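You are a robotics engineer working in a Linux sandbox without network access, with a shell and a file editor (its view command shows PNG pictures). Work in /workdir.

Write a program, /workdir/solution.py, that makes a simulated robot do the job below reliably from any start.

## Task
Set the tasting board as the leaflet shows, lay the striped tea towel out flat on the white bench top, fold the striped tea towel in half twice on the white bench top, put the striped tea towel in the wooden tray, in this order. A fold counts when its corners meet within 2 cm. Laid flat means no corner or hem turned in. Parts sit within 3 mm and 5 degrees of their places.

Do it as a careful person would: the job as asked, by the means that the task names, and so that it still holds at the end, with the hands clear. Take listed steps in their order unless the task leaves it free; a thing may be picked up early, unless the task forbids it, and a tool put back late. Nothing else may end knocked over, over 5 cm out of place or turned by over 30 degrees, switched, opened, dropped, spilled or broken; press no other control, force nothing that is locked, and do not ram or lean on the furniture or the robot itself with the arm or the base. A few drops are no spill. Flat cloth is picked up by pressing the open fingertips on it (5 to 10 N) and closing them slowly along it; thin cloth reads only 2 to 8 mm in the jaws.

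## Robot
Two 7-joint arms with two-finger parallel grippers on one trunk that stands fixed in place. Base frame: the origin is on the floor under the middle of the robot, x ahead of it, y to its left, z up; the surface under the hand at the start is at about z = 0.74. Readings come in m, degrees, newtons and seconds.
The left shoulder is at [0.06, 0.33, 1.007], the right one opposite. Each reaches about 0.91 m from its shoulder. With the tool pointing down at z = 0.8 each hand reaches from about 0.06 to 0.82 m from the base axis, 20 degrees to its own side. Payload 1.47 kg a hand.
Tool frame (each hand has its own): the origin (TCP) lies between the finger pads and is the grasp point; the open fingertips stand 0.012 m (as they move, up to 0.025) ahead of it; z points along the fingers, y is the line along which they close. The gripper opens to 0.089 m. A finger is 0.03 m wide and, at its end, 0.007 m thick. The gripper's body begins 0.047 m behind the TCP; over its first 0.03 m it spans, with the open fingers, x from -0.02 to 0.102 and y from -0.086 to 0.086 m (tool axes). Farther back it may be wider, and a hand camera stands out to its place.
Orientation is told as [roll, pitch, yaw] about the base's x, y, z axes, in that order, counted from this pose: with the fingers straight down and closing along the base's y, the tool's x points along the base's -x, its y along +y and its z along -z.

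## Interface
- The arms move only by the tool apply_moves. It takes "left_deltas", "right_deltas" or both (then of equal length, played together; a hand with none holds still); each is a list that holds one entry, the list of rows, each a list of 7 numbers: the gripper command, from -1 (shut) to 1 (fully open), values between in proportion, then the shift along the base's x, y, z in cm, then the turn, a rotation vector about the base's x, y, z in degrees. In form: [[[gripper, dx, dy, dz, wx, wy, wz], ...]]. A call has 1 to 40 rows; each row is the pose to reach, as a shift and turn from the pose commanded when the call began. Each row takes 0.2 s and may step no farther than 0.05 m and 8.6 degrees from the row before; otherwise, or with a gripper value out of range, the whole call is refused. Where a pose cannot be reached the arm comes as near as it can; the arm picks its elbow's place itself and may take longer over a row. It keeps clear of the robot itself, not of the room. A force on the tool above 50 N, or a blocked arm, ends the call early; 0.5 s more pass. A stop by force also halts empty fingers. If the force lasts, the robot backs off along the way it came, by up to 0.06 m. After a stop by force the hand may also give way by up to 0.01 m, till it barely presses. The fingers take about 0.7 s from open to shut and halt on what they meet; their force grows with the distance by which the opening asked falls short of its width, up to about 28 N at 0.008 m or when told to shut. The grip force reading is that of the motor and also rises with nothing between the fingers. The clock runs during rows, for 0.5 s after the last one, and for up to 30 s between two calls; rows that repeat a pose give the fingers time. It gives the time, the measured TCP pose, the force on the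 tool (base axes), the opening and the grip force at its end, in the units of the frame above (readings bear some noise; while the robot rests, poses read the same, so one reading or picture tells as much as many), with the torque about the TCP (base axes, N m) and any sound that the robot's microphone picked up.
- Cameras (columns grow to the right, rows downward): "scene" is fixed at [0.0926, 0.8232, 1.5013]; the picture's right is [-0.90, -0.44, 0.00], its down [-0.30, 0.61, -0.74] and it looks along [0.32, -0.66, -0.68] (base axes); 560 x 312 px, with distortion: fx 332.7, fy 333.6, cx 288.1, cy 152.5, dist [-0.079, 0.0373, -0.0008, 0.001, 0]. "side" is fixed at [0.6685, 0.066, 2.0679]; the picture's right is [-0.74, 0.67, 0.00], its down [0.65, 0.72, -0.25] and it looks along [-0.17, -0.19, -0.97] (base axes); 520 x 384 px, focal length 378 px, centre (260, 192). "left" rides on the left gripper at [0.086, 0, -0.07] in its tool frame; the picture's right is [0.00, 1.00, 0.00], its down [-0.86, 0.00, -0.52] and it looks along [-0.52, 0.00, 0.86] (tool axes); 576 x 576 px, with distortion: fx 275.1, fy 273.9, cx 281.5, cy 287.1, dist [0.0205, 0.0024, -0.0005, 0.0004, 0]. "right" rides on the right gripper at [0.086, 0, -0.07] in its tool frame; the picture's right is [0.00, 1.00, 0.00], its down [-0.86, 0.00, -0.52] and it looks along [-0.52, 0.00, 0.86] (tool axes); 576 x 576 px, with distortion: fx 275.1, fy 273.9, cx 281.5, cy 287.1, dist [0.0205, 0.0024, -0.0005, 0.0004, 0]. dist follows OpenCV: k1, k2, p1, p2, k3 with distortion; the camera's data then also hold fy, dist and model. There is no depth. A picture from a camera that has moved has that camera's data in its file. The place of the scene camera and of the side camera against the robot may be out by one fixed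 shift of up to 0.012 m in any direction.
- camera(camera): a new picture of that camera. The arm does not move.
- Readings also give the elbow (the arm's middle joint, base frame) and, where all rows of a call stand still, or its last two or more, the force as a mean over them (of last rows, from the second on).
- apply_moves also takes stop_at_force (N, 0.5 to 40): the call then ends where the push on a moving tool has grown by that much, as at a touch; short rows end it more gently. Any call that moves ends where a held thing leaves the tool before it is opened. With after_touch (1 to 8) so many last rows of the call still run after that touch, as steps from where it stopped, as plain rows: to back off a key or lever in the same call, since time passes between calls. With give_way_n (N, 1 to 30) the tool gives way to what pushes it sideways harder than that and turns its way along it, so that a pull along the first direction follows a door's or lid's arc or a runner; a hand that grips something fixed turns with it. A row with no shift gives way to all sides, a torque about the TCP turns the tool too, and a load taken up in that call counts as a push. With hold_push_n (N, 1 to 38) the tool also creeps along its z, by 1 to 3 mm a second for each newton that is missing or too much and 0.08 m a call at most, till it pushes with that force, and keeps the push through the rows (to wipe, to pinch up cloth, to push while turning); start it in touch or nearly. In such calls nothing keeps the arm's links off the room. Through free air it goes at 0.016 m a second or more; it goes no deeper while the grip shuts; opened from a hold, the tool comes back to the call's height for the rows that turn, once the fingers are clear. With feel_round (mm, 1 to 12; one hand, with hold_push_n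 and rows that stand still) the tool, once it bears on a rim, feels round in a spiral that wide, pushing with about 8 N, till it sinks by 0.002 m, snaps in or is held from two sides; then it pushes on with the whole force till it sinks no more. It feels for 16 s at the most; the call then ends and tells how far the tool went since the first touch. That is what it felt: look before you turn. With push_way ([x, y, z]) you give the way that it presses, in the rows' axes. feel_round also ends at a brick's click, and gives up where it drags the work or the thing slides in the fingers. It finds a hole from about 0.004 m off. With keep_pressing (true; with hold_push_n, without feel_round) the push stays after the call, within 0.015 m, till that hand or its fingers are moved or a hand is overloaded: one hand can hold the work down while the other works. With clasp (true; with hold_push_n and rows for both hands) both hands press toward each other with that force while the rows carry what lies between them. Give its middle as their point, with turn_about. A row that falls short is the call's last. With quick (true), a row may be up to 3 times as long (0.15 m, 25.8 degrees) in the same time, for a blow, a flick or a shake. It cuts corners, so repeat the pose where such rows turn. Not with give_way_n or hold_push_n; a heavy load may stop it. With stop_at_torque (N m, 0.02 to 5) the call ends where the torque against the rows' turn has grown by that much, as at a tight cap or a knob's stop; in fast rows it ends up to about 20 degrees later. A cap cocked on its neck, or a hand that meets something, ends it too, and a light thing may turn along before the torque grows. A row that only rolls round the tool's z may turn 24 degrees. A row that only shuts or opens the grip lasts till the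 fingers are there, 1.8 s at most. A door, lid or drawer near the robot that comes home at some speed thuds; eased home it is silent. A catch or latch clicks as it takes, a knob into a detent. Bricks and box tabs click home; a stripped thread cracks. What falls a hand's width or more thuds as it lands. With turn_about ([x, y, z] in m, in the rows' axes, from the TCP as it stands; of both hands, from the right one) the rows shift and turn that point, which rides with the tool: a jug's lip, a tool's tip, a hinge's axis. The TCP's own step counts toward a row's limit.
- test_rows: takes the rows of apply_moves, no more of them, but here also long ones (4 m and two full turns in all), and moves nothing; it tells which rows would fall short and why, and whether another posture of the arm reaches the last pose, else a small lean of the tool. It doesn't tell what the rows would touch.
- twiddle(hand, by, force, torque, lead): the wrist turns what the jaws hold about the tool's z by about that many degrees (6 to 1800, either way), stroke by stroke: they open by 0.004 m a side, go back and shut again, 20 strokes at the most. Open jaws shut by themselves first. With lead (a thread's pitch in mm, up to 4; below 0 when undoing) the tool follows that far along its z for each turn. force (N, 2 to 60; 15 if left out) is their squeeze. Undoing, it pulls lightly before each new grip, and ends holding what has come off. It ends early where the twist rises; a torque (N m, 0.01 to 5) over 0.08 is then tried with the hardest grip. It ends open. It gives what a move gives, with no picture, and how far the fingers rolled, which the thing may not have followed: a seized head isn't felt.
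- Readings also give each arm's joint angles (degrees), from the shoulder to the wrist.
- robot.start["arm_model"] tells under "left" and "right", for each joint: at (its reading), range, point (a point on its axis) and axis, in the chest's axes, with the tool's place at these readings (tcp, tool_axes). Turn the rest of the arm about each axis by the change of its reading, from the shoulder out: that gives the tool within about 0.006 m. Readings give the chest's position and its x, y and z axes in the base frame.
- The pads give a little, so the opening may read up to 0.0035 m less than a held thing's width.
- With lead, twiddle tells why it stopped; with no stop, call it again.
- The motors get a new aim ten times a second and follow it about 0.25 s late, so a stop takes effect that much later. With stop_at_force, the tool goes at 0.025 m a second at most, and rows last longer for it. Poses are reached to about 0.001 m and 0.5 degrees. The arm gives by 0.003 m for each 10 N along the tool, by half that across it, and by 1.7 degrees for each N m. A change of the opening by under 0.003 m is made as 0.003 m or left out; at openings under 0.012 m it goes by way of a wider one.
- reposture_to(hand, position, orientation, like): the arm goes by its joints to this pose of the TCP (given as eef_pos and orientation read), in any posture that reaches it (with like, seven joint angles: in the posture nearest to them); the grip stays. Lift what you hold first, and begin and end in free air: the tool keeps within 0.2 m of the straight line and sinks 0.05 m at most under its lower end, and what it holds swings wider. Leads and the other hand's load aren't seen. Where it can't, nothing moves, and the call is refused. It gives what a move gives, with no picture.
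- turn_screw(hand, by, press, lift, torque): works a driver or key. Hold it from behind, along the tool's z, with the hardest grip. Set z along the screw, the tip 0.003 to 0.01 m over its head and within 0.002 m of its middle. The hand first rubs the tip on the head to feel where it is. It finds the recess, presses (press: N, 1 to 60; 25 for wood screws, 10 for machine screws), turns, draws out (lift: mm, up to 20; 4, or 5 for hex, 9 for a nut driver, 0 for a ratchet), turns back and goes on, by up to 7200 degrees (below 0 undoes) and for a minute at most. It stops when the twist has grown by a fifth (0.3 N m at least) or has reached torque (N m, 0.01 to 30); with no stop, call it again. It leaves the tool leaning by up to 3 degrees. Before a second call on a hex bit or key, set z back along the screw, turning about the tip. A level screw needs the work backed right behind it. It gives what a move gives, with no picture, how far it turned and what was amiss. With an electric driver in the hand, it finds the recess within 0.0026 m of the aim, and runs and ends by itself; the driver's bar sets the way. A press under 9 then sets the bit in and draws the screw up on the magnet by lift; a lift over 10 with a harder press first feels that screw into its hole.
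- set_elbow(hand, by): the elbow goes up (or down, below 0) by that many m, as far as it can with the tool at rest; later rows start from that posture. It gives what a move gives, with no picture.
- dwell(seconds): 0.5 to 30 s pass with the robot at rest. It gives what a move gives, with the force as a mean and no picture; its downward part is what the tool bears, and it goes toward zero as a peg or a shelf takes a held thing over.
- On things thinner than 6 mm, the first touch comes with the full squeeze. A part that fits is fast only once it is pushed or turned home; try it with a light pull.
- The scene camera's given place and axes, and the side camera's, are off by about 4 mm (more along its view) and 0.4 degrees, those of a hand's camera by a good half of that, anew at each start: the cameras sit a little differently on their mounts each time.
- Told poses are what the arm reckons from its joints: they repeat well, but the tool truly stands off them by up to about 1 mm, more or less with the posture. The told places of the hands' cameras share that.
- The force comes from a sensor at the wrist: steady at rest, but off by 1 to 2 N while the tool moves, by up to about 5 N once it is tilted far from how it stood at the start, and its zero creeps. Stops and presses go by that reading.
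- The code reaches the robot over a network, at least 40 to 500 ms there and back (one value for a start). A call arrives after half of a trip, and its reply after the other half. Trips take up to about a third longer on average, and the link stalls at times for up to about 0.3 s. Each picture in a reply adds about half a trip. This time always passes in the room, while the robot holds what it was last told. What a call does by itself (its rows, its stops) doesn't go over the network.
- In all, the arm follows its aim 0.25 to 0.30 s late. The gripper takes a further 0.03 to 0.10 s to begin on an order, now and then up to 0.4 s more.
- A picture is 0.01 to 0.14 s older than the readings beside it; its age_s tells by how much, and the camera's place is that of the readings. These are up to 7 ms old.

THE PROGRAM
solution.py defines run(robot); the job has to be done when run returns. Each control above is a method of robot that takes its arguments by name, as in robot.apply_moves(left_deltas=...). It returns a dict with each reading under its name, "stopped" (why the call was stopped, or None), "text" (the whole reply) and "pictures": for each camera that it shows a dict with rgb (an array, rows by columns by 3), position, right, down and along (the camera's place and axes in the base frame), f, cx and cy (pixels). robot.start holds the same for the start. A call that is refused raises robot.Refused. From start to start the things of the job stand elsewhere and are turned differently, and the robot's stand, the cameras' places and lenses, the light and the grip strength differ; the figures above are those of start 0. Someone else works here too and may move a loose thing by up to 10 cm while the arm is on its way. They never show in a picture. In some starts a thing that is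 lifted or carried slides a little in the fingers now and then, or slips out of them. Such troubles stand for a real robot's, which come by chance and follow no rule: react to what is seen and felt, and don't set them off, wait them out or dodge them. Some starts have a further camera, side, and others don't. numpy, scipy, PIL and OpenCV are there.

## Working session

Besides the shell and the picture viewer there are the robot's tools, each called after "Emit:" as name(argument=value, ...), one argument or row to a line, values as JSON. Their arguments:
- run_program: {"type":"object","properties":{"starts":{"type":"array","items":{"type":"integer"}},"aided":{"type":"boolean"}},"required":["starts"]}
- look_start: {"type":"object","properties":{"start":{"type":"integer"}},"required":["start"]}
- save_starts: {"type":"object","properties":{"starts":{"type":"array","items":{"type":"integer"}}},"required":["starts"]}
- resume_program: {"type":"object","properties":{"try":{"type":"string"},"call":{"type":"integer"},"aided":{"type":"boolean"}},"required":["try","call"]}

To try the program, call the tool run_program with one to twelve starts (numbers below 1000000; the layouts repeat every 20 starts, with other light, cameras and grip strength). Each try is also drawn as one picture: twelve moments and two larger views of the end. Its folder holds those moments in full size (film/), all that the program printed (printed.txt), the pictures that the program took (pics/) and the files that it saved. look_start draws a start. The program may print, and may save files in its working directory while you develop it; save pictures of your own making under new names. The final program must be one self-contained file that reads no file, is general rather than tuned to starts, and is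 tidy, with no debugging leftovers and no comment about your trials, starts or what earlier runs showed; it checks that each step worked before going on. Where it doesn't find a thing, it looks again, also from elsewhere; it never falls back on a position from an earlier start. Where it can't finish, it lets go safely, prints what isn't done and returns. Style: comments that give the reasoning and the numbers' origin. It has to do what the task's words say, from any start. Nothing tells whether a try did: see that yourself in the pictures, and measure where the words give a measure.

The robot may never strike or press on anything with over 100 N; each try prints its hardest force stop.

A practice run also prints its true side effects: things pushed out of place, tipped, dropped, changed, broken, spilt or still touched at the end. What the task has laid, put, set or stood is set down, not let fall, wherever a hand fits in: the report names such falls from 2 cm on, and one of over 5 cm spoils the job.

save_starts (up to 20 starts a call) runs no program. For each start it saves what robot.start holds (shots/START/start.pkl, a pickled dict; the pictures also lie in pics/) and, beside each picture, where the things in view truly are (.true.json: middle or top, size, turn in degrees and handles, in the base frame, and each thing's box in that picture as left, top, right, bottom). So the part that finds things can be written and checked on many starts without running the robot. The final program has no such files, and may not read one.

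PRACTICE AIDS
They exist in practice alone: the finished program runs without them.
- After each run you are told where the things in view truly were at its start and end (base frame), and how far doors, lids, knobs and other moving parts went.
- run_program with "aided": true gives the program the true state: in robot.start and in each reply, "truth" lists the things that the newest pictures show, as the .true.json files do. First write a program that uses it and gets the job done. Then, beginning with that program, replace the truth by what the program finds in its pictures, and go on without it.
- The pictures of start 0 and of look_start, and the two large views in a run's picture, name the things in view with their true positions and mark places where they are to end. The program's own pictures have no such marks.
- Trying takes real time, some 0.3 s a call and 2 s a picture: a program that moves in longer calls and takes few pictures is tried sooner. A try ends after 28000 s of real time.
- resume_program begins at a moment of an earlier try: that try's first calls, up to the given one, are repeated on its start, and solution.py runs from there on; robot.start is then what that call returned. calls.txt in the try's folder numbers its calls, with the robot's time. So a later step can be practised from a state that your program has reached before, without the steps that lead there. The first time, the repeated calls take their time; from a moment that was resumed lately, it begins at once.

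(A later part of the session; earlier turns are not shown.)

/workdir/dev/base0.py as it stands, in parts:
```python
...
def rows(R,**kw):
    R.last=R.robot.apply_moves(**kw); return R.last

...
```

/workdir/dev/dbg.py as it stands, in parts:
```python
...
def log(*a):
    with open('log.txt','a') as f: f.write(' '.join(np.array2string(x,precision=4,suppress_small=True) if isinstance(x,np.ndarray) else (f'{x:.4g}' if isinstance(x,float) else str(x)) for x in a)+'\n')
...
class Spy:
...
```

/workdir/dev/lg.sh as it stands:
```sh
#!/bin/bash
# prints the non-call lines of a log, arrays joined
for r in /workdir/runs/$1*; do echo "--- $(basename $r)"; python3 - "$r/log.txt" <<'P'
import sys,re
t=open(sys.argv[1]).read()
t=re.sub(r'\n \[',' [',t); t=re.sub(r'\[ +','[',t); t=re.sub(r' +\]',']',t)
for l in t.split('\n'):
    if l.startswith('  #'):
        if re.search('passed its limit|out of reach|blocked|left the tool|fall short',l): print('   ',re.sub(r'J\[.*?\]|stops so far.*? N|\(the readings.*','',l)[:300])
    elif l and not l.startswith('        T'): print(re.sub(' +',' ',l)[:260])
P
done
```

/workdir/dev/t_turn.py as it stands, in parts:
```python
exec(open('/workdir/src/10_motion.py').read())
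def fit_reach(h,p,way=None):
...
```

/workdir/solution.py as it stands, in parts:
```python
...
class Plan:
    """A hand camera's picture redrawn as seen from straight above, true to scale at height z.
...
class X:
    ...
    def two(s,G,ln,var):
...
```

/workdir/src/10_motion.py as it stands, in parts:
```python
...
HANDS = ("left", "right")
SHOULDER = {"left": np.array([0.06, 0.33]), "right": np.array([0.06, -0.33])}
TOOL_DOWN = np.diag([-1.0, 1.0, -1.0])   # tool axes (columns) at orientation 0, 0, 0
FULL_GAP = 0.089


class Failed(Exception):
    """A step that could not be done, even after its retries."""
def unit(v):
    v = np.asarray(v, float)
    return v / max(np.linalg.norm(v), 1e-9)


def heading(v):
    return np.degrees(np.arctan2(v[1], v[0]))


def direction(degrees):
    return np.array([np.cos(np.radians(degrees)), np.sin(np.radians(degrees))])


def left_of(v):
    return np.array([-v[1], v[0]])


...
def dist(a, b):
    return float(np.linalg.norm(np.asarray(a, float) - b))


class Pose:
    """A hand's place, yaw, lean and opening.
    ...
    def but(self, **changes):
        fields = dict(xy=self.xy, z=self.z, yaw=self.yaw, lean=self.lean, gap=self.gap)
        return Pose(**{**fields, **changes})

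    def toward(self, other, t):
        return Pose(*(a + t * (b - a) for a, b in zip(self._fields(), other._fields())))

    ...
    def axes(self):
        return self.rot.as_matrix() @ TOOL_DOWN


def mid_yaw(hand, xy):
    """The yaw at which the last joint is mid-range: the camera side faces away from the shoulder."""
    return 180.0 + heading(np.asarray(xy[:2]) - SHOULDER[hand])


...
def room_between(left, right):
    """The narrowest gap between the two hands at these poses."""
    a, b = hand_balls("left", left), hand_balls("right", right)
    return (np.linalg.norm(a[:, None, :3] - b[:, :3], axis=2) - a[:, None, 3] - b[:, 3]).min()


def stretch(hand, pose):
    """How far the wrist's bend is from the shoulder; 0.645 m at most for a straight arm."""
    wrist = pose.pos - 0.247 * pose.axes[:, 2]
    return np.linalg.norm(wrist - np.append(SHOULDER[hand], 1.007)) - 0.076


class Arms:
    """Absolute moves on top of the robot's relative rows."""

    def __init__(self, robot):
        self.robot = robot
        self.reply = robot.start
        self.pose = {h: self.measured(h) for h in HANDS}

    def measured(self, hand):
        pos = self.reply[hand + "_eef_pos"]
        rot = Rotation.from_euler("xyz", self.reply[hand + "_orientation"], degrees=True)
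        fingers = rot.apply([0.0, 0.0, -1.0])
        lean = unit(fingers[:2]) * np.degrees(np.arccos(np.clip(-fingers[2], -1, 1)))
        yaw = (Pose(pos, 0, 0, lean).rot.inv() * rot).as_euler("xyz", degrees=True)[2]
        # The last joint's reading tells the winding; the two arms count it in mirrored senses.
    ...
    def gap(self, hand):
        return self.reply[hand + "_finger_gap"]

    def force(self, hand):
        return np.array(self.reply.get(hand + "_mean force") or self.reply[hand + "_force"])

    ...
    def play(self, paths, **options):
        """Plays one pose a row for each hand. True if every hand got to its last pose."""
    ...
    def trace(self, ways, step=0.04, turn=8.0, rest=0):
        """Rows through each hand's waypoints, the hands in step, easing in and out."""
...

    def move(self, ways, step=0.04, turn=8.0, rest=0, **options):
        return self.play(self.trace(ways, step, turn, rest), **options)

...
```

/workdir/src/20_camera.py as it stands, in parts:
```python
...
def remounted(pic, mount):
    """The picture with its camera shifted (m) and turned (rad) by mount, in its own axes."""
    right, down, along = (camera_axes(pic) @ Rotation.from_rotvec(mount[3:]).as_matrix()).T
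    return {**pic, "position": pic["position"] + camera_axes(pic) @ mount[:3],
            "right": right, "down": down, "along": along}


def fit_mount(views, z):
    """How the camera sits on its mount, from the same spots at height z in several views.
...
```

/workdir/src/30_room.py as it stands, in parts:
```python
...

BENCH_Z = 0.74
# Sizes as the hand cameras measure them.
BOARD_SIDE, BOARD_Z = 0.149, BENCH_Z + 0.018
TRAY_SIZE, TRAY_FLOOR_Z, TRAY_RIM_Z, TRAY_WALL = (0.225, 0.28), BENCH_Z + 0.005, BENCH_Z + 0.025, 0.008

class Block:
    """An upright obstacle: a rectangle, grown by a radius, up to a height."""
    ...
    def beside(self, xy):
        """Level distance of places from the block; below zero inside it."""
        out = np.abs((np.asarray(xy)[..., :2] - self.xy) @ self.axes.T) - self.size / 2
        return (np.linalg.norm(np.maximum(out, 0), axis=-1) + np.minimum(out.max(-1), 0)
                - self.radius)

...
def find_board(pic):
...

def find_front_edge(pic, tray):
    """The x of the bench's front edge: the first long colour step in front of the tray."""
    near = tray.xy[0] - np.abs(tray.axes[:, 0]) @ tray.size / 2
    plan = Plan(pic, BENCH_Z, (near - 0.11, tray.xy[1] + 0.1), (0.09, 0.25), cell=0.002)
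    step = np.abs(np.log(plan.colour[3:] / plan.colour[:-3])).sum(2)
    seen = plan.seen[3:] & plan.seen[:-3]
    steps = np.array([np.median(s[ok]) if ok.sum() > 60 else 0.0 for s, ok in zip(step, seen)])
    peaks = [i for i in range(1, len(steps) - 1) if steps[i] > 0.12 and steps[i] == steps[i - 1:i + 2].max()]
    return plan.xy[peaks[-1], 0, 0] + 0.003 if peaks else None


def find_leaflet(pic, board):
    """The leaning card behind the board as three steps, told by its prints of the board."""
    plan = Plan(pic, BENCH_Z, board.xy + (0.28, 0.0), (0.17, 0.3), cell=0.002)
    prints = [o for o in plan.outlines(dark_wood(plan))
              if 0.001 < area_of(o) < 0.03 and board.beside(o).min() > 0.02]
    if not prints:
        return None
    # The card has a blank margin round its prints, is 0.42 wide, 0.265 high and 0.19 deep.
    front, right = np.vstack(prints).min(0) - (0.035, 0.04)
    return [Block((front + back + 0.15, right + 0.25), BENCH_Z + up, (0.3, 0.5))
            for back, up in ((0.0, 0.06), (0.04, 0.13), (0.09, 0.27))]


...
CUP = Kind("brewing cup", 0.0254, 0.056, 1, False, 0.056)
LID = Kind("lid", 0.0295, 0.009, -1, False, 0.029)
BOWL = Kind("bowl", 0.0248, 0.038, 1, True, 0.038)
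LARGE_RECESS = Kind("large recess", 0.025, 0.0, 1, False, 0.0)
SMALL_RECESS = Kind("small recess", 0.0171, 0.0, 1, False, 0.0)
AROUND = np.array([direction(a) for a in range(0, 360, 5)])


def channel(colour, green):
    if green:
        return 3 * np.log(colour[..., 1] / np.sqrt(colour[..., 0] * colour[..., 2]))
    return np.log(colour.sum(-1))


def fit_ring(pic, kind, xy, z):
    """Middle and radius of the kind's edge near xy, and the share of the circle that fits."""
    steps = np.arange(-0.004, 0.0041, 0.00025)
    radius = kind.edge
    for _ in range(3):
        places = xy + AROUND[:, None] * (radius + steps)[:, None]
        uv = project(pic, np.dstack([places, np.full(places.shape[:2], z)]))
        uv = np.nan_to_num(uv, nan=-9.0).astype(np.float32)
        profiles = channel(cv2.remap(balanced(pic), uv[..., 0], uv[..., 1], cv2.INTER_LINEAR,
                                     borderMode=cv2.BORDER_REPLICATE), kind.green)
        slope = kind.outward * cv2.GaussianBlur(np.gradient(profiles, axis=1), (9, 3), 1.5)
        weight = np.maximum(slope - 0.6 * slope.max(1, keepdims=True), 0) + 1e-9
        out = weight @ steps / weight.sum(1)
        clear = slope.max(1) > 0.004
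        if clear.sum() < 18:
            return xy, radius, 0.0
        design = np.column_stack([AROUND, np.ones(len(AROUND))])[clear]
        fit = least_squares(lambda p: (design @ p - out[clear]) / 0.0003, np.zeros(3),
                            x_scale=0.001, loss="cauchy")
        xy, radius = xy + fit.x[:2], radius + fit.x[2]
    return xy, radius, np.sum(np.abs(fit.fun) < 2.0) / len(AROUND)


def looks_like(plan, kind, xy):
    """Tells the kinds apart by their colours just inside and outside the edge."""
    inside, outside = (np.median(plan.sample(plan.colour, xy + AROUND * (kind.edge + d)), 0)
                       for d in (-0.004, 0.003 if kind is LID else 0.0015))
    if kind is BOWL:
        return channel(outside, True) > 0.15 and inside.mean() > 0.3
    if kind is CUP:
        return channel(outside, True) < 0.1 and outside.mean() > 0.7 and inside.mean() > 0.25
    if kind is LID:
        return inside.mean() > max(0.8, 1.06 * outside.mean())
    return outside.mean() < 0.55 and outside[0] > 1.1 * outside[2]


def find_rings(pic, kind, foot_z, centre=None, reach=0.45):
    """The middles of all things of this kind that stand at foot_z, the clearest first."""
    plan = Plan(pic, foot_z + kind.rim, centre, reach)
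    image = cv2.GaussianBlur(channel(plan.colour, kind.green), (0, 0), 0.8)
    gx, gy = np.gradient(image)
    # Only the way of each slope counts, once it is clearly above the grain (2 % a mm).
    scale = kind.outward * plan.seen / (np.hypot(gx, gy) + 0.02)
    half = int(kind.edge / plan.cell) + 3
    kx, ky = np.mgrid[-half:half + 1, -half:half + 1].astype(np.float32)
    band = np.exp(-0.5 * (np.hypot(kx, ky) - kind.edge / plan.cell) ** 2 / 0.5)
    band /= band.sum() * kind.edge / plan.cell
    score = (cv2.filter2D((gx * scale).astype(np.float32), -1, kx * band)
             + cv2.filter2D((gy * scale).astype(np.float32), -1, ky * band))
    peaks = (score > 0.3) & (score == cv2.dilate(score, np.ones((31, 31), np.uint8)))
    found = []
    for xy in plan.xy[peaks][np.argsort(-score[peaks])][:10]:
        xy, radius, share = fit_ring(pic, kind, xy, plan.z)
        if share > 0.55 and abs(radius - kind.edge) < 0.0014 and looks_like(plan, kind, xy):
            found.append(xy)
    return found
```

View /workdir/v/a.jpg

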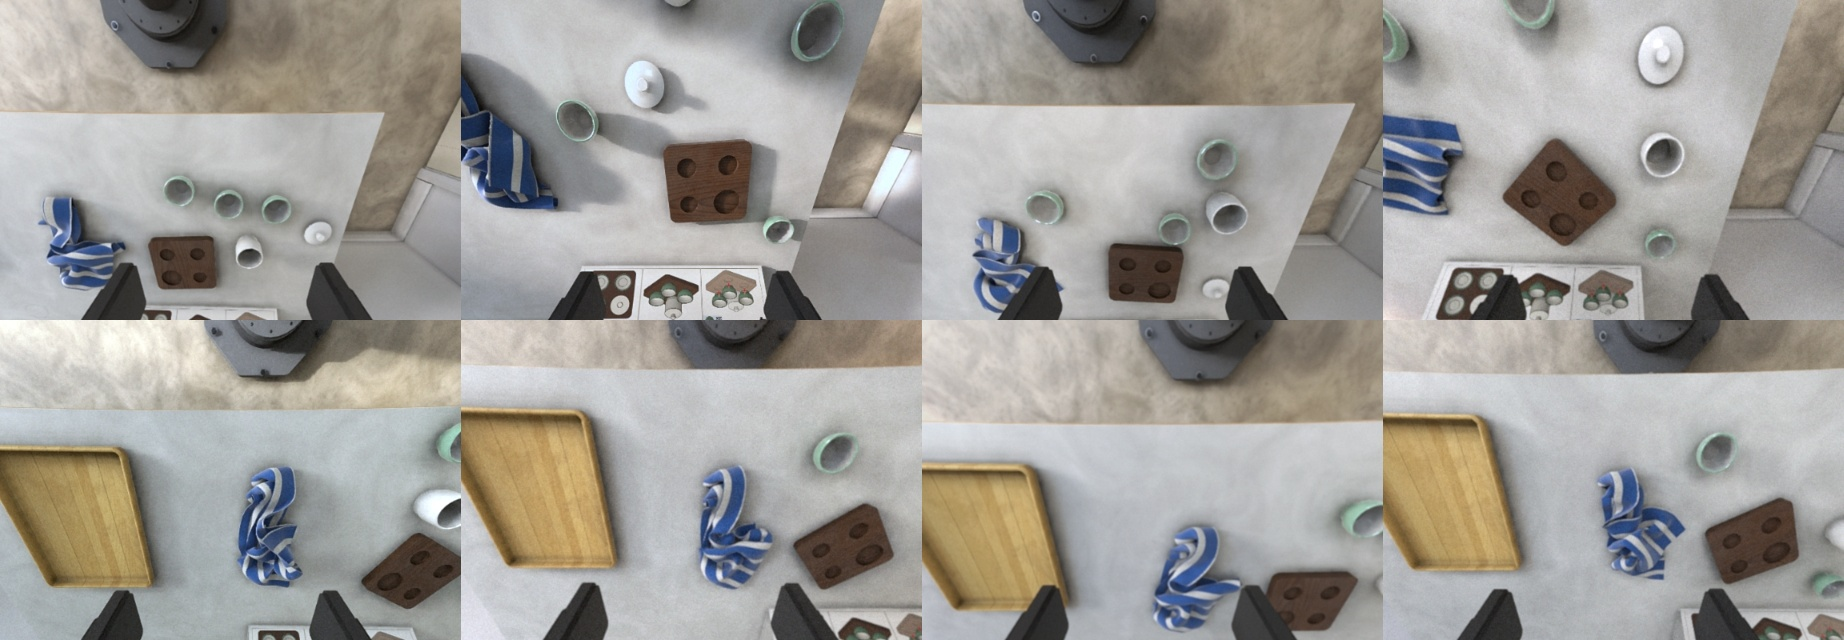

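```bash
cd /workdir && python3 - <<'P'
import re
s=open('src/30_room.py').read()
s=s.replace('''    steps = np.arange(-0.004, 0.0041, 0.00025)
    radius = kind.edge
''','''    steps = np.arange(-0.004, 0.0041, 0.00025)
    radius, scatter = kind.edge, 0.0001 + 0.35 * pixel_size(pic, xy, z)
''').replace("(design @ p - out[clear]) / 0.0003","(design @ p - out[clear]) / scatter")
s=s.replace('''        if share > 0.55 and abs(radius - kind.edge) < 0.0014 and looks_like(plan, kind, xy):
            found.append(xy)''','''        # Blur draws an edge in by up to a pixel, a colour edge by up to two.
        slack = 0.0006 + (2.0 if kind.green else 0.8) * pixel_size(pic, xy, plan.z)
        if share > 0.55 and abs(radius - kind.edge) < slack and looks_like(plan, kind, xy):
            found.append(xy)''')
s=s.replace("return channel(outside, True) < 0.1 and outside.mean() > 0.7 and inside.mean() > 0.25","return channel(outside, True) < 0.1 and 0.2 < inside.mean() < 0.87 * outside.mean() > 0.5")
s=s.replace("return channel(outside, True) > 0.15 and inside.mean() > 0.3","return channel(outside, True) > 0.15 and inside.mean() > 0.25")
a=s.index('def find_front_edge'); b=s.index('def find_leaflet')
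s=s[:a]+'''def find_front_edge(pic, tray):
    """The x of the bench's front edge: the sharpest long colour step ahead of the tray's front."""
    near = tray.xy[0] - np.abs(tray.axes[:, 0]) @ tray.size / 2
    plan = Plan(pic, BENCH_Z, (near - 0.09, tray.xy[1] + 0.55), (0.09, 0.35), cell=0.002)
    step = np.abs(np.log(plan.colour[3:] / plan.colour[:-3])).sum(2)
    seen = plan.seen[3:] & plan.seen[:-3]
    steps = np.array([np.median(s[ok]) if ok.sum() > 100 else 0.0 for s, ok in zip(step, seen)])
    clear = np.flatnonzero(steps > max(0.12, 0.4 * steps.max()))
    return plan.xy[clear[-1], 0, 0] + 0.001 if len(clear) else None


'''+s[b:]
s=s.replace('''def fit_ring(''','''def pixel_size(pic, xy, z):
    return dist(pic["position"], (*xy, z)) / pic["f"]


def fit_ring(''')
open('src/30_room.py','w').write(s)

s=open('src/10_motion.py').read()
s=s.replace('''class Arms:
    """Absolute moves on top of the robot's relative rows."""

    def __init__(self, robot):
        self.robot = robot
        self.reply = robot.start
''','''def hand_points(pose):
    """Points on those parts of a hand that come nearest to things on the bench."""
    jaw, tip = pose.gap / 2, fingertip(pose.gap)
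    finger = ((0.0, tip), (0.007, tip), (0.012, 0.0), (0.02, -0.02), (0.03, -0.035), (0.042, -0.047))
    points = [(x, side * (jaw + out), z) for out, z in finger
              for x in (-0.015, 0.0, 0.015) for side in (1, -1)]
    points += [(x, y, -0.06) for x in (-0.03, 0.03, 0.06, 0.085, 0.11) for y in (-0.025, 0.0, 0.025)]
    points += [(x, y, z) for x, y in 0.065 * AROUND[::6] for z in (-0.085, -0.2)]
    return pose.pos + np.array(points) @ pose.axes.T


def fingertip(gap):
    """How far the fingertips stand ahead of the TCP: 12 mm when open, 25 mm when near shut."""
    return np.interp(gap, (0.03, 0.05, 0.07, FULL_GAP), (0.025, 0.024, 0.02, 0.012))


def in_reach(hand, pose, way=None):
    """The pose, leaned as little as will bring its wrist within the arm's range."""
    outward = unit(pose.xy - SHOULDER[hand])
    way = outward if way is None else np.asarray(way, float)
    if stretch(hand, pose) < NEAREST:
        way = -outward
    for degrees in range(0, 71, 2):
        leaned = pose.but(lean=pose.lean + degrees * way)
        if NEAREST <= stretch(hand, leaned) <= FARTHEST:
            break
    return leaned


class Arms:
    """Absolute moves on top of the robot's relative rows."""

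    def __init__(self, robot):
        self.robot = robot
        self.reply = robot.start
        self.mount = {h: np.zeros(6) for h in HANDS}
''')
s=s.replace('''FULL_GAP = 0.089
''','''FULL_GAP = 0.089
NEAREST, FARTHEST = 0.14, 0.618          # stretch() with the elbow well inside its limits
AROUND = np.array([(np.cos(a), np.sin(a)) for a in np.radians(range(0, 360, 5))])
''')
a=s.index('    def move(self'); 
s=s[:a]+'''    def move(self, ways, step=0.045, turn=8.0, rest=0, **options):
        """Follows the waypoints, unless that would bring the two hands together."""
        paths = self.trace(ways, step, turn, rest)
        count = len(next(iter(paths.values())))
        poses = {h: paths.get(h, [self.pose[h]] * count) for h in HANDS}
        room = min(map(room_between, poses["left"], poses["right"]))
        if room < min(-0.005, room_between(self.pose["left"], self.pose["right"]) - 0.002):
            raise Failed("the hands would meet")
        return self.play(paths, **options)

    def grip(self, gaps):
        """Moves the fingers alone; such a row lasts till they are there."""
        self.play({h: [self.pose[h].but(gap=gap)] * 2 for h, gap in gaps.items()})

    def picture(self, hand):
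        pic = self.robot.camera(camera=hand)["pictures"][hand]
        pic = {**pic, **{k: np.array(pic[k], float) for k in ("position", "right", "down", "along")}}
        return {**remounted(pic, self.mount[hand]), "gap": self.gap(hand)}
'''
open('src/10_motion.py','w').write(s)
s=open('src/30_room.py').read().replace("AROUND = np.array([direction(a) for a in range(0, 360, 5)])\n","")
open('src/30_room.py','w').write(s)
P
cat > src/35_bench.py <<'P'


class Part:
    def __init__(self, kind, xy, foot_z):
        self.kind, self.xy, self.foot_z = kind, xy, foot_z
        self.block = Block(xy, foot_z + kind.height, radius=0.0295)


class Bench:
    """Where things stand, as last seen, and the looks that keep it up to date."""

    def __init__(self, arms):
        self.arms = arms
        self.tray = self.board = self.edge = self.leaflet = None
        self.parts = []

    def blocks(self, without=None):
        known = [self.tray, self.board, *(self.leaflet or [])]
        return [b for b in known if b] + [p.block for p in self.parts if p is not without]

    def clearance(self, points, without=None):
        return min([b.clearance(points) for b in self.blocks(without)], default=1.0)

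    def rise(self, hands, z=CLEAR_Z):
        """Lifts these hands straight up, if they are lower than z."""
        low = {h: in_reach(h, self.arms.pose[h].but(z=z)) for h in hands
               if self.arms.pose[h].z < z - 0.005}
        if low:
            self.arms.move(low)

    def travel(self, poses, rest=0):
        """Takes empty hands to these poses, over everything that stands on the bench."""
        self.rise(poses)
        self.arms.move({h: [in_reach(h, p.but(z=max(p.z, CLEAR_Z))), in_reach(h, p)]
                        for h, p in poses.items()}, rest=rest)

    def look_at(self, hand, xy, z, yaw):
        """A picture with xy some 12 degrees off straight down, mid-way in the free field."""
        ahead = CAMERA_OUT - 0.21 * (z + CAMERA_UP - BENCH_Z)
        self.travel({hand: Pose(xy + ahead * direction(yaw), z, yaw)}, rest=2)
        return self.arms.picture(hand)

    def survey(self):
        # Both cameras turn inward: that is the short way round from the start, at a height
        # above the leaflet.
        self.arms.move({h: in_reach(h, p.but(z=1.08, gap=FULL_GAP)) for h, p in self.arms.pose.items()})
        self.travel({"left": Pose((0.43, 0.12), 1.08, 90), "right": Pose((0.43, -0.42), 1.08, 270)}, 2)
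        self.find_tray(self.arms.picture("right"))
        for count, pic in enumerate(self.left_views()):
            if count and self.board and self.edge and self.leaflet and self.all_parts_seen():
                break
        if not (self.board and self.edge):
            raise Failed("the board or the bench's edge was not found")
        # With no leaflet in sight, nothing behind the board counts as free.
        self.leaflet = self.leaflet or [Block(self.board.xy + (0.29, 0.0), 1.0, (0.3, 0.6))]

    def left_views(self):
        """Pictures of the left part of the bench from ever new places, each taken in."""
        for xy, z, yaw in (((0.43, 0.12), 1.08, 90), ((0.43, 0.36), 1.08, 90), ((0.55, 0.25), 1.06, 30),
                           ((0.42, -0.05), 1.04, 90), ((0.35, 0.2), 1.0, 180), ((0.35, 0.42), 1.0, 180),
                           ((0.58, 0.4), 1.03, 180), ((0.56, 0.12), 1.03, 180)):
            self.travel({"left": Pose(xy, z, yaw)}, rest=2)
            pic = self.arms.picture("left")
            self.board = find_board(pic) or self.board
            self.edge = self.edge or find_front_edge(pic, self.tray)
            if self.board:
                self.leaflet = self.leaflet or find_leaflet(pic, self.board)
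            self.note_parts(pic)
            yield pic

    def find_tray(self, pic):
        for y in (-0.55, -0.35, -0.6, -0.45):
            tray, whole = find_tray(pic)
            if whole:
                self.tray = tray
                return
            pic = self.look_at("right", tray.xy if tray else np.array([0.45, y]), 1.08,
                               self.arms.pose["right"].yaw)
        raise Failed("the tray was not found")

    def note_parts(self, pic, centre=None, reach=0.45):
        """Takes in the loose parts that this picture shows."""
        for kind in (BOWL, CUP, LID):
            for xy in find_rings(pic, kind, BENCH_Z, centre, reach):
                if not (self.board and self.board.beside(xy) < 0.01):
                    self.note(Part(kind, xy, BENCH_Z))

    def note(self, part):
        """A part replaces whatever was thought to stand in its place."""
        self.parts = [p for p in self.parts
                      if dist(p.xy, part.xy) > 0.04 or p.foot_z + 0.03 < part.foot_z] + [part]
        return part

    def loose(self, kind):
        return [p for p in self.parts if p.kind is kind and p.foot_z == BENCH_Z]

    def all_parts_seen(self):
        return all(len(self.loose(kind)) >= count for kind, count in ((CUP, 1), (LID, 1), (BOWL, 3)))
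P
cat > src/40_board.py <<'P'


# ---------------------------------------------------------------------------- the tasting board

# The leaflet: the cup into the large recess, the lid onto it, a bowl into each small recess.
# width: where the fingers take it; grip_z: the TCP's height over its foot, which puts the pads
# on the cup's wall, the lid's knob and the bowl's rim; seat: the circle that takes it, which
# lies at seat_z and lets its foot sink in by sink.
Step = namedtuple("Step", "kind width grip_z seat seat_foot_z sink")
RECESS_DEPTH = 0.004
STEPS = ([Step(CUP, 0.057, 0.058, LARGE_RECESS, BOARD_Z, RECESS_DEPTH),
          Step(LID, 0.016, 0.043, CUP, BOARD_Z - RECESS_DEPTH, 0.005)]
         + 3 * [Step(BOWL, 0.056, 0.044, SMALL_RECESS, BOARD_Z, RECESS_DEPTH)])
IN_PLACE = 0.0018   # of the 3 mm allowed; the rest is left for the camera's error


class BoardSetter:
    """Sets the parts on the board with the left hand, on whose side they stand."""

    def __init__(self, bench):
        self.bench, self.arms = bench, bench.arms
        self.seats = {}

    def run(self):
        self.calibrate()
        for step in STEPS:
            self.set_part(step)
        self.check()

    @property
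    def hand(self):
        return self.arms.pose["left"]

    def go(self, *poses, **options):
        return self.arms.move({"left": list(poses)}, **options)

    def calibrate(self):
        """Sees the four recesses from four sides and two heights, to learn the camera's mount."""
        views = []
        for turn, z in ((-120, 1.0), (-40, 0.89), (40, 1.0), (120, 0.89), (80, 0.95), (0, 0.92),
                        (-80, 0.95), (-120, 0.9)):
            board = self.bench.board
            pic = self.bench.look_at("left", board.xy, z, mid_yaw("left", board.xy) + turn)
            large, small = (find_rings(pic, kind, BOARD_Z, board.xy, 0.2)
                            for kind in (LARGE_RECESS, SMALL_RECESS))
            self.bench.board = find_board(pic) or board
            if len(large) == 1 and len(small) == 3:
                middle = np.mean(large + small, 0)
                small.sort(key=lambda xy: (heading(xy - middle) - heading(large[0] - middle)) % 360)
                spots = np.array(large + small)
                if views and np.abs(spots - views[-1][1]).max() > 0.018:   # the board was moved
                    views = []
                views.append((pic, spots))
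                self.seats = {LARGE_RECESS: large, SMALL_RECESS: small}
            if len(views) == 4:
                self.arms.mount["left"] = fit_mount(views, BOARD_Z)
                return
        raise Failed("the board's recesses were not found")

    def set_part(self, step):
        part = None
        for _ in range(8):
            part = self.take(step, part or self.choose(step.kind))
            if part is None:
                continue
            part, seat = self.put(step, part)
            if part and seat is not None and dist(part.xy, seat) < IN_PLACE:
                self.seats[step.seat] = [s for s in self.seats[step.seat] if dist(s, seat) > 0.03]
                self.seats[step.kind] = [part.xy]
                return
        raise Failed(f"the {step.kind.name} is not in its place")

    def choose(self, kind):
        """The loose part of this kind nearest to the board, which clears the way for the rest."""
        views = self.bench.left_views()
        while not self.bench.loose(kind):
            if next(views, None) is None:
                raise Failed(f"no {kind.name} was found")
        return min(self.bench.loose(kind), key=lambda p: dist(p.xy, self.bench.board.xy))

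    def grasp_pose(self, step, part):
        """The grasp with most room round the hand; it leans only about the line of closing."""
        best = (-np.inf, None)
        for yaw in mid_yaw("left", part.xy) + np.arange(-135.0, 136.0, 15.0):
            for pitch in (0, 8, -8, 16, -16, 24, -24):
                pose = Pose(part.xy, part.foot_z + step.grip_z, yaw, pitch * direction(yaw),
                            step.width + 0.018)
                if all(NEAREST < stretch("left", pose.but(z=pose.z + up)) < FARTHEST for up in (0, 0.06)):
                    room = min(self.bench.clearance(hand_points(pose), part), 0.02)
                    score = room - 0.0006 * abs(pitch) - 0.00001 * abs(yaw - self.hand.yaw)
                    best = max(best, (score, pose), key=lambda b: b[0])
        if best[1] is None:
            raise Failed(f"the {step.kind.name} is out of reach")
        return best[1]

    def see_again(self, part):
        """The part as the camera now shows it, or None; either way the bench is told."""
        pic = self.arms.picture("left")
        self.bench.parts = [p for p in self.bench.parts if p is not part]
        found = find_rings(pic, part.kind, part.foot_z, part.xy, 0.05)
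        self.bench.note_parts(pic, part.xy, 0.17)
        return self.bench.note(Part(part.kind, found[0], part.foot_z)) if found else None

    def take(self, step, part):
        """Grips the part, looking once more from just above it. None if it wasn't there."""
        for _ in range(3):
            grasp = self.grasp_pose(step, part)
            above = grasp.but(z=grasp.z + 0.05, gap=FULL_GAP)
            if dist(self.hand.pos, above.pos) < 0.02 and abs(self.hand.yaw - above.yaw) < 20:
                self.go(above, rest=2)
            else:
                self.bench.travel({"left": above}, rest=2)
            part = self.see_again(part)
            if part is None:
                return None
            if dist(part.xy, grasp.xy) < 0.012:
                break
        grasp = grasp.but(xy=part.xy)
        self.go(grasp.but(z=grasp.z + 0.035), rest=1)
        if self.go(grasp, step=0.008, stop_at_force=6):
            self.arms.grip({"left": 0.0})
            if abs(self.arms.gap("left") - step.width) < 0.005:
                self.bench.parts.remove(part)
                return part
            self.arms.grip({"left": grasp.gap})
        self.go(above)
        return None

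    def load(self, step, pose):
        """Points on the hand and on the part in it."""
        rim = [(*(pose.xy + 0.03 * way), pose.z - step.grip_z + up)
               for way in AROUND[::6] for up in (0.0, step.kind.rim)]
        return np.vstack([hand_points(pose.but(gap=step.width)), rim])

    def lowest(self, step, pose):
        """The pose, raised till hand and part clear everything by 12 mm."""
        for z in np.arange(pose.z, 1.0, 0.008):
            if self.bench.clearance(self.load(step, pose.but(z=z))) > 0.012:
                break
        return pose.but(z=z)

    def carry(self, step, goal):
        """Carries the part low, round things rather than over them, so that a slip is no fall."""
        start = self.hand
        floor = BENCH_Z + step.grip_z + 0.012
        count = int(max(dist(start.xy, goal.xy) / 0.02, abs(start.yaw - goal.yaw) / 7.0)) + 2
        routes = []
        for bow in (0.0, 0.05, -0.05, 0.1, -0.1):
            route = []
            for t in np.linspace(0.0, 1.0, count):
                pose = start.toward(goal, t)
                aside = bow * np.sin(np.pi * t) * left_of(unit(goal.xy - start.xy))
                pitch = start.lean @ direction(start.yaw)
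                route.append(self.lowest(step, Pose(pose.xy + aside, floor, pose.yaw,
                                                    pitch * direction(pose.yaw), 0.0)))
            if bow == 0.0 or all(p.xy[0] > self.bench.edge + 0.04
                                 and NEAREST < stretch("left", p) < FARTHEST for p in route):
                routes.append((np.mean([p.z for p in route]) + 0.05 * abs(bow), route))
        route = min(routes, key=lambda r: r[0])[1]
        heights = np.array([p.z for p in route[:-1]] + [goal.z])
        route = [p.but(z=heights[max(i - 1, 0):i + 2].max()) for i, p in enumerate(route)]
        self.go(*route, goal, step=0.025, rest=2)
        return abs(self.arms.gap("left") - step.width) < 0.006

    def seat_poses(self, step, seat):
        """Poses to set the part down from and to see the seat from, past the part."""
        pitch = self.hand.lean @ direction(self.hand.yaw)
        z = step.seat_foot_z + step.seat.rim - step.sink + step.grip_z
        best = (-np.inf, None, None)
        for yaw in mid_yaw("left", seat) + np.arange(-135.0, 136.0, 7.5):
            down = Pose(seat, z, yaw, pitch * direction(yaw), 0.0)
            view = self.lowest(step, down.but(xy=seat + (step.seat.edge + 0.02) * direction(yaw),
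                                              z=z + 0.035))
            if NEAREST < stretch("left", down) and stretch("left", view) < FARTHEST:
                points = hand_points(down.but(gap=step.width + 0.014))
                room = min(self.bench.clearance(points[points[:, 2] > BOARD_Z + 0.005]), 0.012)
                score = room - 0.08 * (view.z - z) - 0.00001 * abs(yaw - self.hand.yaw)
                best = max(best, (score, down, view), key=lambda b: b[0])
        if best[1] is None:
            raise Failed("the board is out of reach")
        return best[1:]

    def in_hand(self, step, pic):
        """How the part has shifted in the fingers: a ring that sank looks smaller and farther."""
        z = self.hand.z - step.grip_z + step.kind.rim
        xy, radius, share = fit_ring(pic, step.kind, self.hand.xy, z)
        true = pic["position"] + (np.append(xy, z) - pic["position"]) * step.kind.edge / radius
        return true - np.append(self.hand.xy, z), share

    def put(self, step, part):
        """Sets the held part on a seat. Gives the part as it then stands, and that seat."""
        seat = min(self.seats[step.seat], key=lambda s: dist(s, part.xy) > 0.03 and -dist(s, part.xy))
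        down, view = self.seat_poses(step, seat)
        if not self.carry(step, view):
            self.arms.grip({"left": FULL_GAP})
            return None, None
        pic = self.arms.picture("left")
        found = find_rings({**pic, "gap": FULL_GAP}, step.seat, step.seat_foot_z, seat, 0.04)
        log('seat',step.seat.name,seat,found,'in hand',self.in_hand(step,pic))
        if not found:
            raise Failed("no seat")
        seat = found[0]
        down = down.but(xy=seat)
        self.go(down.but(z=view.z), down.but(z=down.z + 0.009), step=0.02, rest=1)
        self.go(down.but(z=down.z - 0.006), step=0.0015, stop_at_force=3)
        log('touch',self.hand.z-down.z,self.arms.force('left'))
        self.arms.grip({"left": step.width + 0.014})
        self.go(self.hand.but(z=down.z + 0.04), self.hand.but(z=down.z + 0.05, gap=FULL_GAP), step=0.02, rest=2)
        part = self.see_again(Part(step.kind, seat, down.z - step.grip_z))
        log('PUT',step.kind.name,seat,part and part.xy-seat)
        return part, seat

    def check(self):
        pass
P
python3 - <<'P'
s=open('/workdir/src/30_room.py').read()
s=s.replace('''BENCH_Z = 0.74
''','''BENCH_Z = 0.74
CLEAR_Z = 0.87                     # a TCP this high has its fingers above the lidded cup
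CAMERA_OUT, CAMERA_UP = 0.086, 0.07
''')
open('/workdir/src/30_room.py','w').write(s)
P
cat > mk.sh <<'P'
#!/bin/bash
cd /workdir; cat src/[1-8]*.py dev/dbg.py "$@" > solution.py; python3 -m py_compile solution.py
P
cat > dev/b1.py <<'P'
def tlog(S):
    for t in S.truth or []:
        if t['name'] in('tasting board','brewing cup','china lid','tasting bowl'): log('   true',t['name'],t['centre'],t.get('yaw'),t.get('tilt'),t.get('foot_top_z'))
def run(robot):
    S=Spy(robot); A=Arms(S); B=Bench(A)
    try:
        B.survey(); log('edge',B.edge,'tray',B.tray.xy,B.tray.size,B.tray.yaw,'board',B.board.xy,B.board.size,'leaf',B.leaflet[0].xy-[.15,.25],[(p.kind.name,np.round(p.xy,3).tolist()) for p in B.parts])
        BoardSetter(B).run(); log('mount',A.mount['left'])
        B.look_at('left',B.board.xy,0.95,A.pose['left'].yaw); tlog(S)
    except Exception as e:
        import traceback; log(traceback.format_exc()); tlog(S)
P
./mk.sh dev/b1.py; python3 dev/t_room.py | cut -c1-110
```

```text
  0 B3 R2+7 L[-16. -55.] c1 l1 b0 b0 b0 FALSE tasting bowl [ 0.67 -0.01] T7 False E- 0.8s
  1 B2 R1+4 L[-15. -30.] c3 FALSE brewing cup [0.77 0.23] l. b4 b4 b4 T6 False E- 0.8s
  2 B3 R2+5 L[-11. -51.] c5 FALSE brewing cup [0.72 0.3 ] l6 b5 b5 b5 T10 False E- 0.8s
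  3 B. c5 FALSE brewing cup [0.82 0.17] FALSE brewing cup [0.88 0.04] l4 b2 b2 b. T22 False E-9 0.6s
  4 B5 R2+7 L[-10.  24.] c6 l6 b7 b7 b7 T4 False E- 0.7s
  5 B10 R2+5 LTrue c4 l5 b5 b4 b5 T8 False E-9 0.7s
  6 B3 R1+4 LTrue c7 l4 b4 b5 b2 T9 False E-9 0.8s
  7 B3 R1+4 L[ -7. -12.] c4 FALSE brewing cup [0.78 0.14] FALSE brewing cup [0.85 0.02] l4 b4 b3 b. T<__main__
  8 B. c4 l. FALSE china lid [0.95 0.11] b. b. b4 T<__main__.Block object at 0x7f6e891e31c0> 0.6s
  9 B. c4 l4 b2 b3 b3 T42 False E-11 0.6s
 10 B1 R1+3 L[ -6. -63.] c3 FALSE brewing cup [0.81 0.22] FALSE brewing cup [0.88 0.1 ] l2 b2 b1 b0 T4 False E
 11 B3 R1+4 L[-15.  -4.] c3 l. b4 b. b. T<__main__.Block object at 0x7f6e891e31c0> 0.8s
 12 B4 R3+6 L[-13.   2.] c. FALSE brewing cup [0.34 0.15] FALSE brewing cup [0.82 0.25] l5 b5 b6 b5 T105 False
 13 B. c. l4 b4 b2 b. T18 False E-9 0.6s
 14 B4 R1+6 LTrue c4 l3 b2 b4 b2 T4 False E-13 0.8s
 15 B. c3 l1 b. b4 b. T<__main__.Block object at 0x7f6e891e31c0> 0.6s
 16 B11 R2+4 LTrue c4 l4 b4 b3 b3 T5 False E-13 0.7s
 17 B. c. l5 b5 b8 b2 T9 False E-11 0.6s
 18 B1 R4+5 L[  4. 144.] c2 FALSE brewing cup [0.4  0.09] l3 b. b3 b. T7 False E- 0.7s
 19 B. c6 FALSE brewing cup [0.52 0.28] FALSE brewing cup [0.89 0.11] l5 b5 b4 b3 T18 False E-7 0.6s
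```

Emit:
run_program(
  starts=[0,12],
  aided=true,
)

```text
start 0: the program ran to its end; ended at 139 s after 72 calls; force stops 1, the hardest at 50 N; side effects: none; picture: runs/018_start0/film.png
truly, at the start (base frame, m): tasting board middle [0.501, 0.073, 0.749], turned 26.0 degrees; brewing cup middle [0.514, 0.37, 0.768], turned 99.0 degrees; china lid middle [0.496, 0.254, 0.754], turned 95.0 degrees; tasting bowl middle [0.343, 0.229, 0.759], turned -60.0 degrees; tasting bowl middle [0.247, 0.19, 0.759], turned -71.0 degrees; tasting bowl middle [0.342, 0.011, 0.759], turned 95.0 degrees; striped tea towel middle [0.503, -0.167, 0.758], its own corners [[0.417, -0.168, 0.741], [0.482, -0.193, 0.741], [0.578, -0.112, 0.741], [0.514, -0.115, 0.744]], 22% lying open; white bench top top [0.546, -0.16, 0.74], turned -90.0 degrees; towel tray top [0.386, -0.52, 0.745], turned -90.0 degrees; wooden tray middle [0.386, -0.52, 0.752], turned -90.0 degrees; leaflet middle [0.743, 0.142, 0.873], turned -90.0 degrees
truly, at the end (base frame, m): tasting board middle [0.5, 0.072, 0.749], turned 26.0 degrees; brewing cup middle [0.454, 0.088, 0.782], turned 105.0 degrees; china lid middle [0.496, 0.254, 0.754], turned 95.0 degrees; tasting bowl middle [0.343, 0.229, 0.759], turned -60.0 degrees; tasting bowl middle [0.247, 0.19, 0.759], turned -71.0 degrees; tasting bowl middle [0.342, 0.011, 0.759], turned 95.0 degrees; striped tea towel middle [0.503, -0.167, 0.758], its own corners [[0.417, -0.168, 0.741], [0.482, -0.193, 0.741], [0.578, -0.112, 0.741], [0.514, -0.115, 0.744]], 22% lying open; white bench top top [0.546, -0.16, 0.74], turned -90.0 degrees; towel tray top [0.386, -0.52, 0.745], turned -90.0 degrees; wooden tray middle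 [0.386, -0.52, 0.752], turned -90.0 degrees; leaflet middle [0.804, 0.149, 0.873], turned -90.0 degrees

start 12: the program ran to its end; ended at 105 s after 66 calls; force stops 2, the hardest at 50 N; side effects: tasting leaflet is still touched; picture: runs/018_start12/film.png
truly, at the start (base frame, m): tasting board middle [0.476, 0.222, 0.749], turned -86.0 degrees; brewing cup middle [0.213, 0.172, 0.768], turned -118.0 degrees; china lid middle [0.323, 0.121, 0.754], turned -147.0 degrees; tasting bowl middle [0.564, 0.366, 0.759], turned 5.0 degrees; tasting bowl middle [0.27, 0.348, 0.759], turned -98.0 degrees; tasting bowl middle [0.369, 0.02, 0.759], turned 91.0 degrees; striped tea towel middle [0.404, -0.147, 0.759], its own corners [[0.322, -0.152, 0.741], [0.375, -0.197, 0.741], [0.507, -0.068, 0.741], [0.461, -0.133, 0.801]], 22% lying open; white bench top top [0.546, -0.16, 0.74], turned -90.0 degrees; towel tray top [0.386, -0.52, 0.745], turned -90.0 degrees; leaflet middle [0.773, 0.149, 0.873], turned -90.0 degrees; wooden tray middle [0.386, -0.52, 0.752], turned -90.0 degrees
truly, at the end (base frame, m): tasting board middle [0.476, 0.222, 0.749], turned -86.0 degrees; brewing cup middle [0.509, 0.26, 0.779], turned -120.0 degrees; china lid middle [0.323, 0.121, 0.754], turned -147.0 degrees; tasting bowl middle [0.564, 0.366, 0.759], turned 5.0 degrees; tasting bowl middle [0.27, 0.348, 0.759], turned -98.0 degrees; tasting bowl middle [0.369, 0.02, 0.759], turned 91.0 degrees; striped tea towel middle [0.404, -0.147, 0.759], its own corners [[0.322, -0.152, 0.741], [0.375, -0.197, 0.741], [0.507, -0.068, 0.741], [0.461, -0.133, 0.801]], 22% lying open; white bench top top [0.546, -0.16, 0.74], turned -90.0 degrees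; towel tray top [0.386, -0.52, 0.745], turned -90.0 degrees; leaflet middle [0.81, 0.157, 0.877], turned -90.0 degrees; wooden tray middle [0.386, -0.52, 0.752], turned -90.0 degrees
```

```bash
cd /workdir; dev/lg.sh 018
```

```text
--- 018_start0
edge 0.1968 tray [0.3886 -0.5159] [0.222 0.2775] -90 board [0.5007 0.0741] [0.1476 0.1503] leaf [0.6277 -0.0959] [('bowl', [0.342, 0.011]), ('brewing cup', [0.693, 0.27]), ('bowl', [0.343, 0.23]), ('bowl', [0.247, 0.19]), ('brewing cup', [0.514, 0.371]), ('lid
seat large recess [0.4519 0.088] [array([0.45238285, 0.08890928])] in hand (array([-0.00049714, -0.00052305, -0.00117278]), np.float64(0.9583333333333334))
touch -0.0025 [0. 0.3 0.3]
PUT brewing cup [0.4524 0.0889] [0.0025 -0.0011]
seat large recess [0.4519 0.088] [array([0.45200398, 0.08739934])] in hand (array([-0.00316178, -0.00051997, -0.00403284]), np.float64(0.9444444444444444))
touch 0.0074 [0.1 -0.1 0.1]
PUT brewing cup [0.452 0.0874] None
      #57 104.2s/79 apply  l n13 [0.7533, 0.2679, 0.8748] [-2.1, -8.2, 39.5] F[-4.6, 1.8, 3.4] g0.0868/0.1   stopped in row 12 (left hand): the force on the tool passed its limit at 50 N 
Traceback (most recent call last):
 File "solution.py", line 976, in run
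 BoardSetter(B).run(); log('mount',A.mount['left'])
 ~~~~~~~~~~~~~~~~~~^^
 File "solution.py", line 677, in run
 self.set_part(step)
 ~~~~~~~~~~~~~^^^^^^
 File "solution.py", line 721, in set_part
 raise Failed(f"the {step.kind.name} is not in its place")
<run_path>.Failed: the brewing cup is not in its place
 true tasting board [0.5, 0.072, 0.749] 26 0 [0.74, 0.758]
 true brewing cup [0.454, 0.088, 0.782] 105 9 [0.749, 0.816]
 true china lid [0.496, 0.254, 0.754] 95 0 [0.74, 0.769]
 true tasting bowl [0.343, 0.229, 0.759] -60 0 [0.74, 0.778]
 true tasting bowl [0.247, 0.19, 0.759] -71 0 [0.74, 0.778]
 true tasting bowl [0.342, 0.011, 0.759] 95 0 [0.74, 0.778]
--- 018_start12
edge 0.2026 tray [0.3888 -0.5116] [0.2205 0.2745] -90 board [0.4806 0.2239] [0.1497 0.1535] leaf [0.6596 -0.0801] [('bowl', [0.373, 0.023]), ('brewing cup', [0.218, 0.174]), ('brewing cup', [0.728, 0.279]), ('lid', [0.327, 0.124]), ('bowl', [0.567, 0.369]), ('
seat large recess [0.5058 0.2617] [array([0.50883597, 0.26015548])] in hand (array([-0.00148054, -0.00071785, -0.00162666]), np.float64(0.6111111111111112))
touch -0.0026 [0.4 0.5 -0.2]
PUT brewing cup [0.5088 0.2602] None
      #61 97.4s/79 apply  l n13 [0.7548, 0.2692, 0.8759] [-1.2, -8.0, 39.5] F[-11.87, -8.71, 16.58] g0.0868/0.0   stopped in row 13 (left hand): the force on the tool passed its limit at 50 N 
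      #65 104.5s/85 apply  l n13 [0.7548, 0.2653, 0.8751] [-1.6, -7.7, 39.5] F[-3.7, 3.0, 3.0] g0.0868/0.0   stopped in row 12 (left hand): the force on the tool passed its limit at 50 N 
Traceback (most recent call last):
 File "solution.py", line 976, in run
 BoardSetter(B).run(); log('mount',A.mount['left'])
 ~~~~~~~~~~~~~~~~~~^^
 File "solution.py", line 677, in run
 self.set_part(step)
 ~~~~~~~~~~~~~^^^^^^
 File "solution.py", line 721, in set_part
 raise Failed(f"the {step.kind.name} is not in its place")
<run_path>.Failed: the brewing cup is not in its place
 true tasting board [0.476, 0.222, 0.749] -86 0 [0.74, 0.758]
 true brewing cup [0.509, 0.26, 0.779] -120 0 [0.751, 0.807]
 true china lid [0.323, 0.121, 0.754] -147 0 [0.74, 0.769]
 true tasting bowl [0.564, 0.366, 0.759] 5 0 [0.74, 0.778]
 true tasting bowl [0.27, 0.348, 0.759] -98 0 [0.74, 0.778]
 true tasting bowl [0.369, 0.02, 0.759] 91 0 [0.74, 0.778]
```

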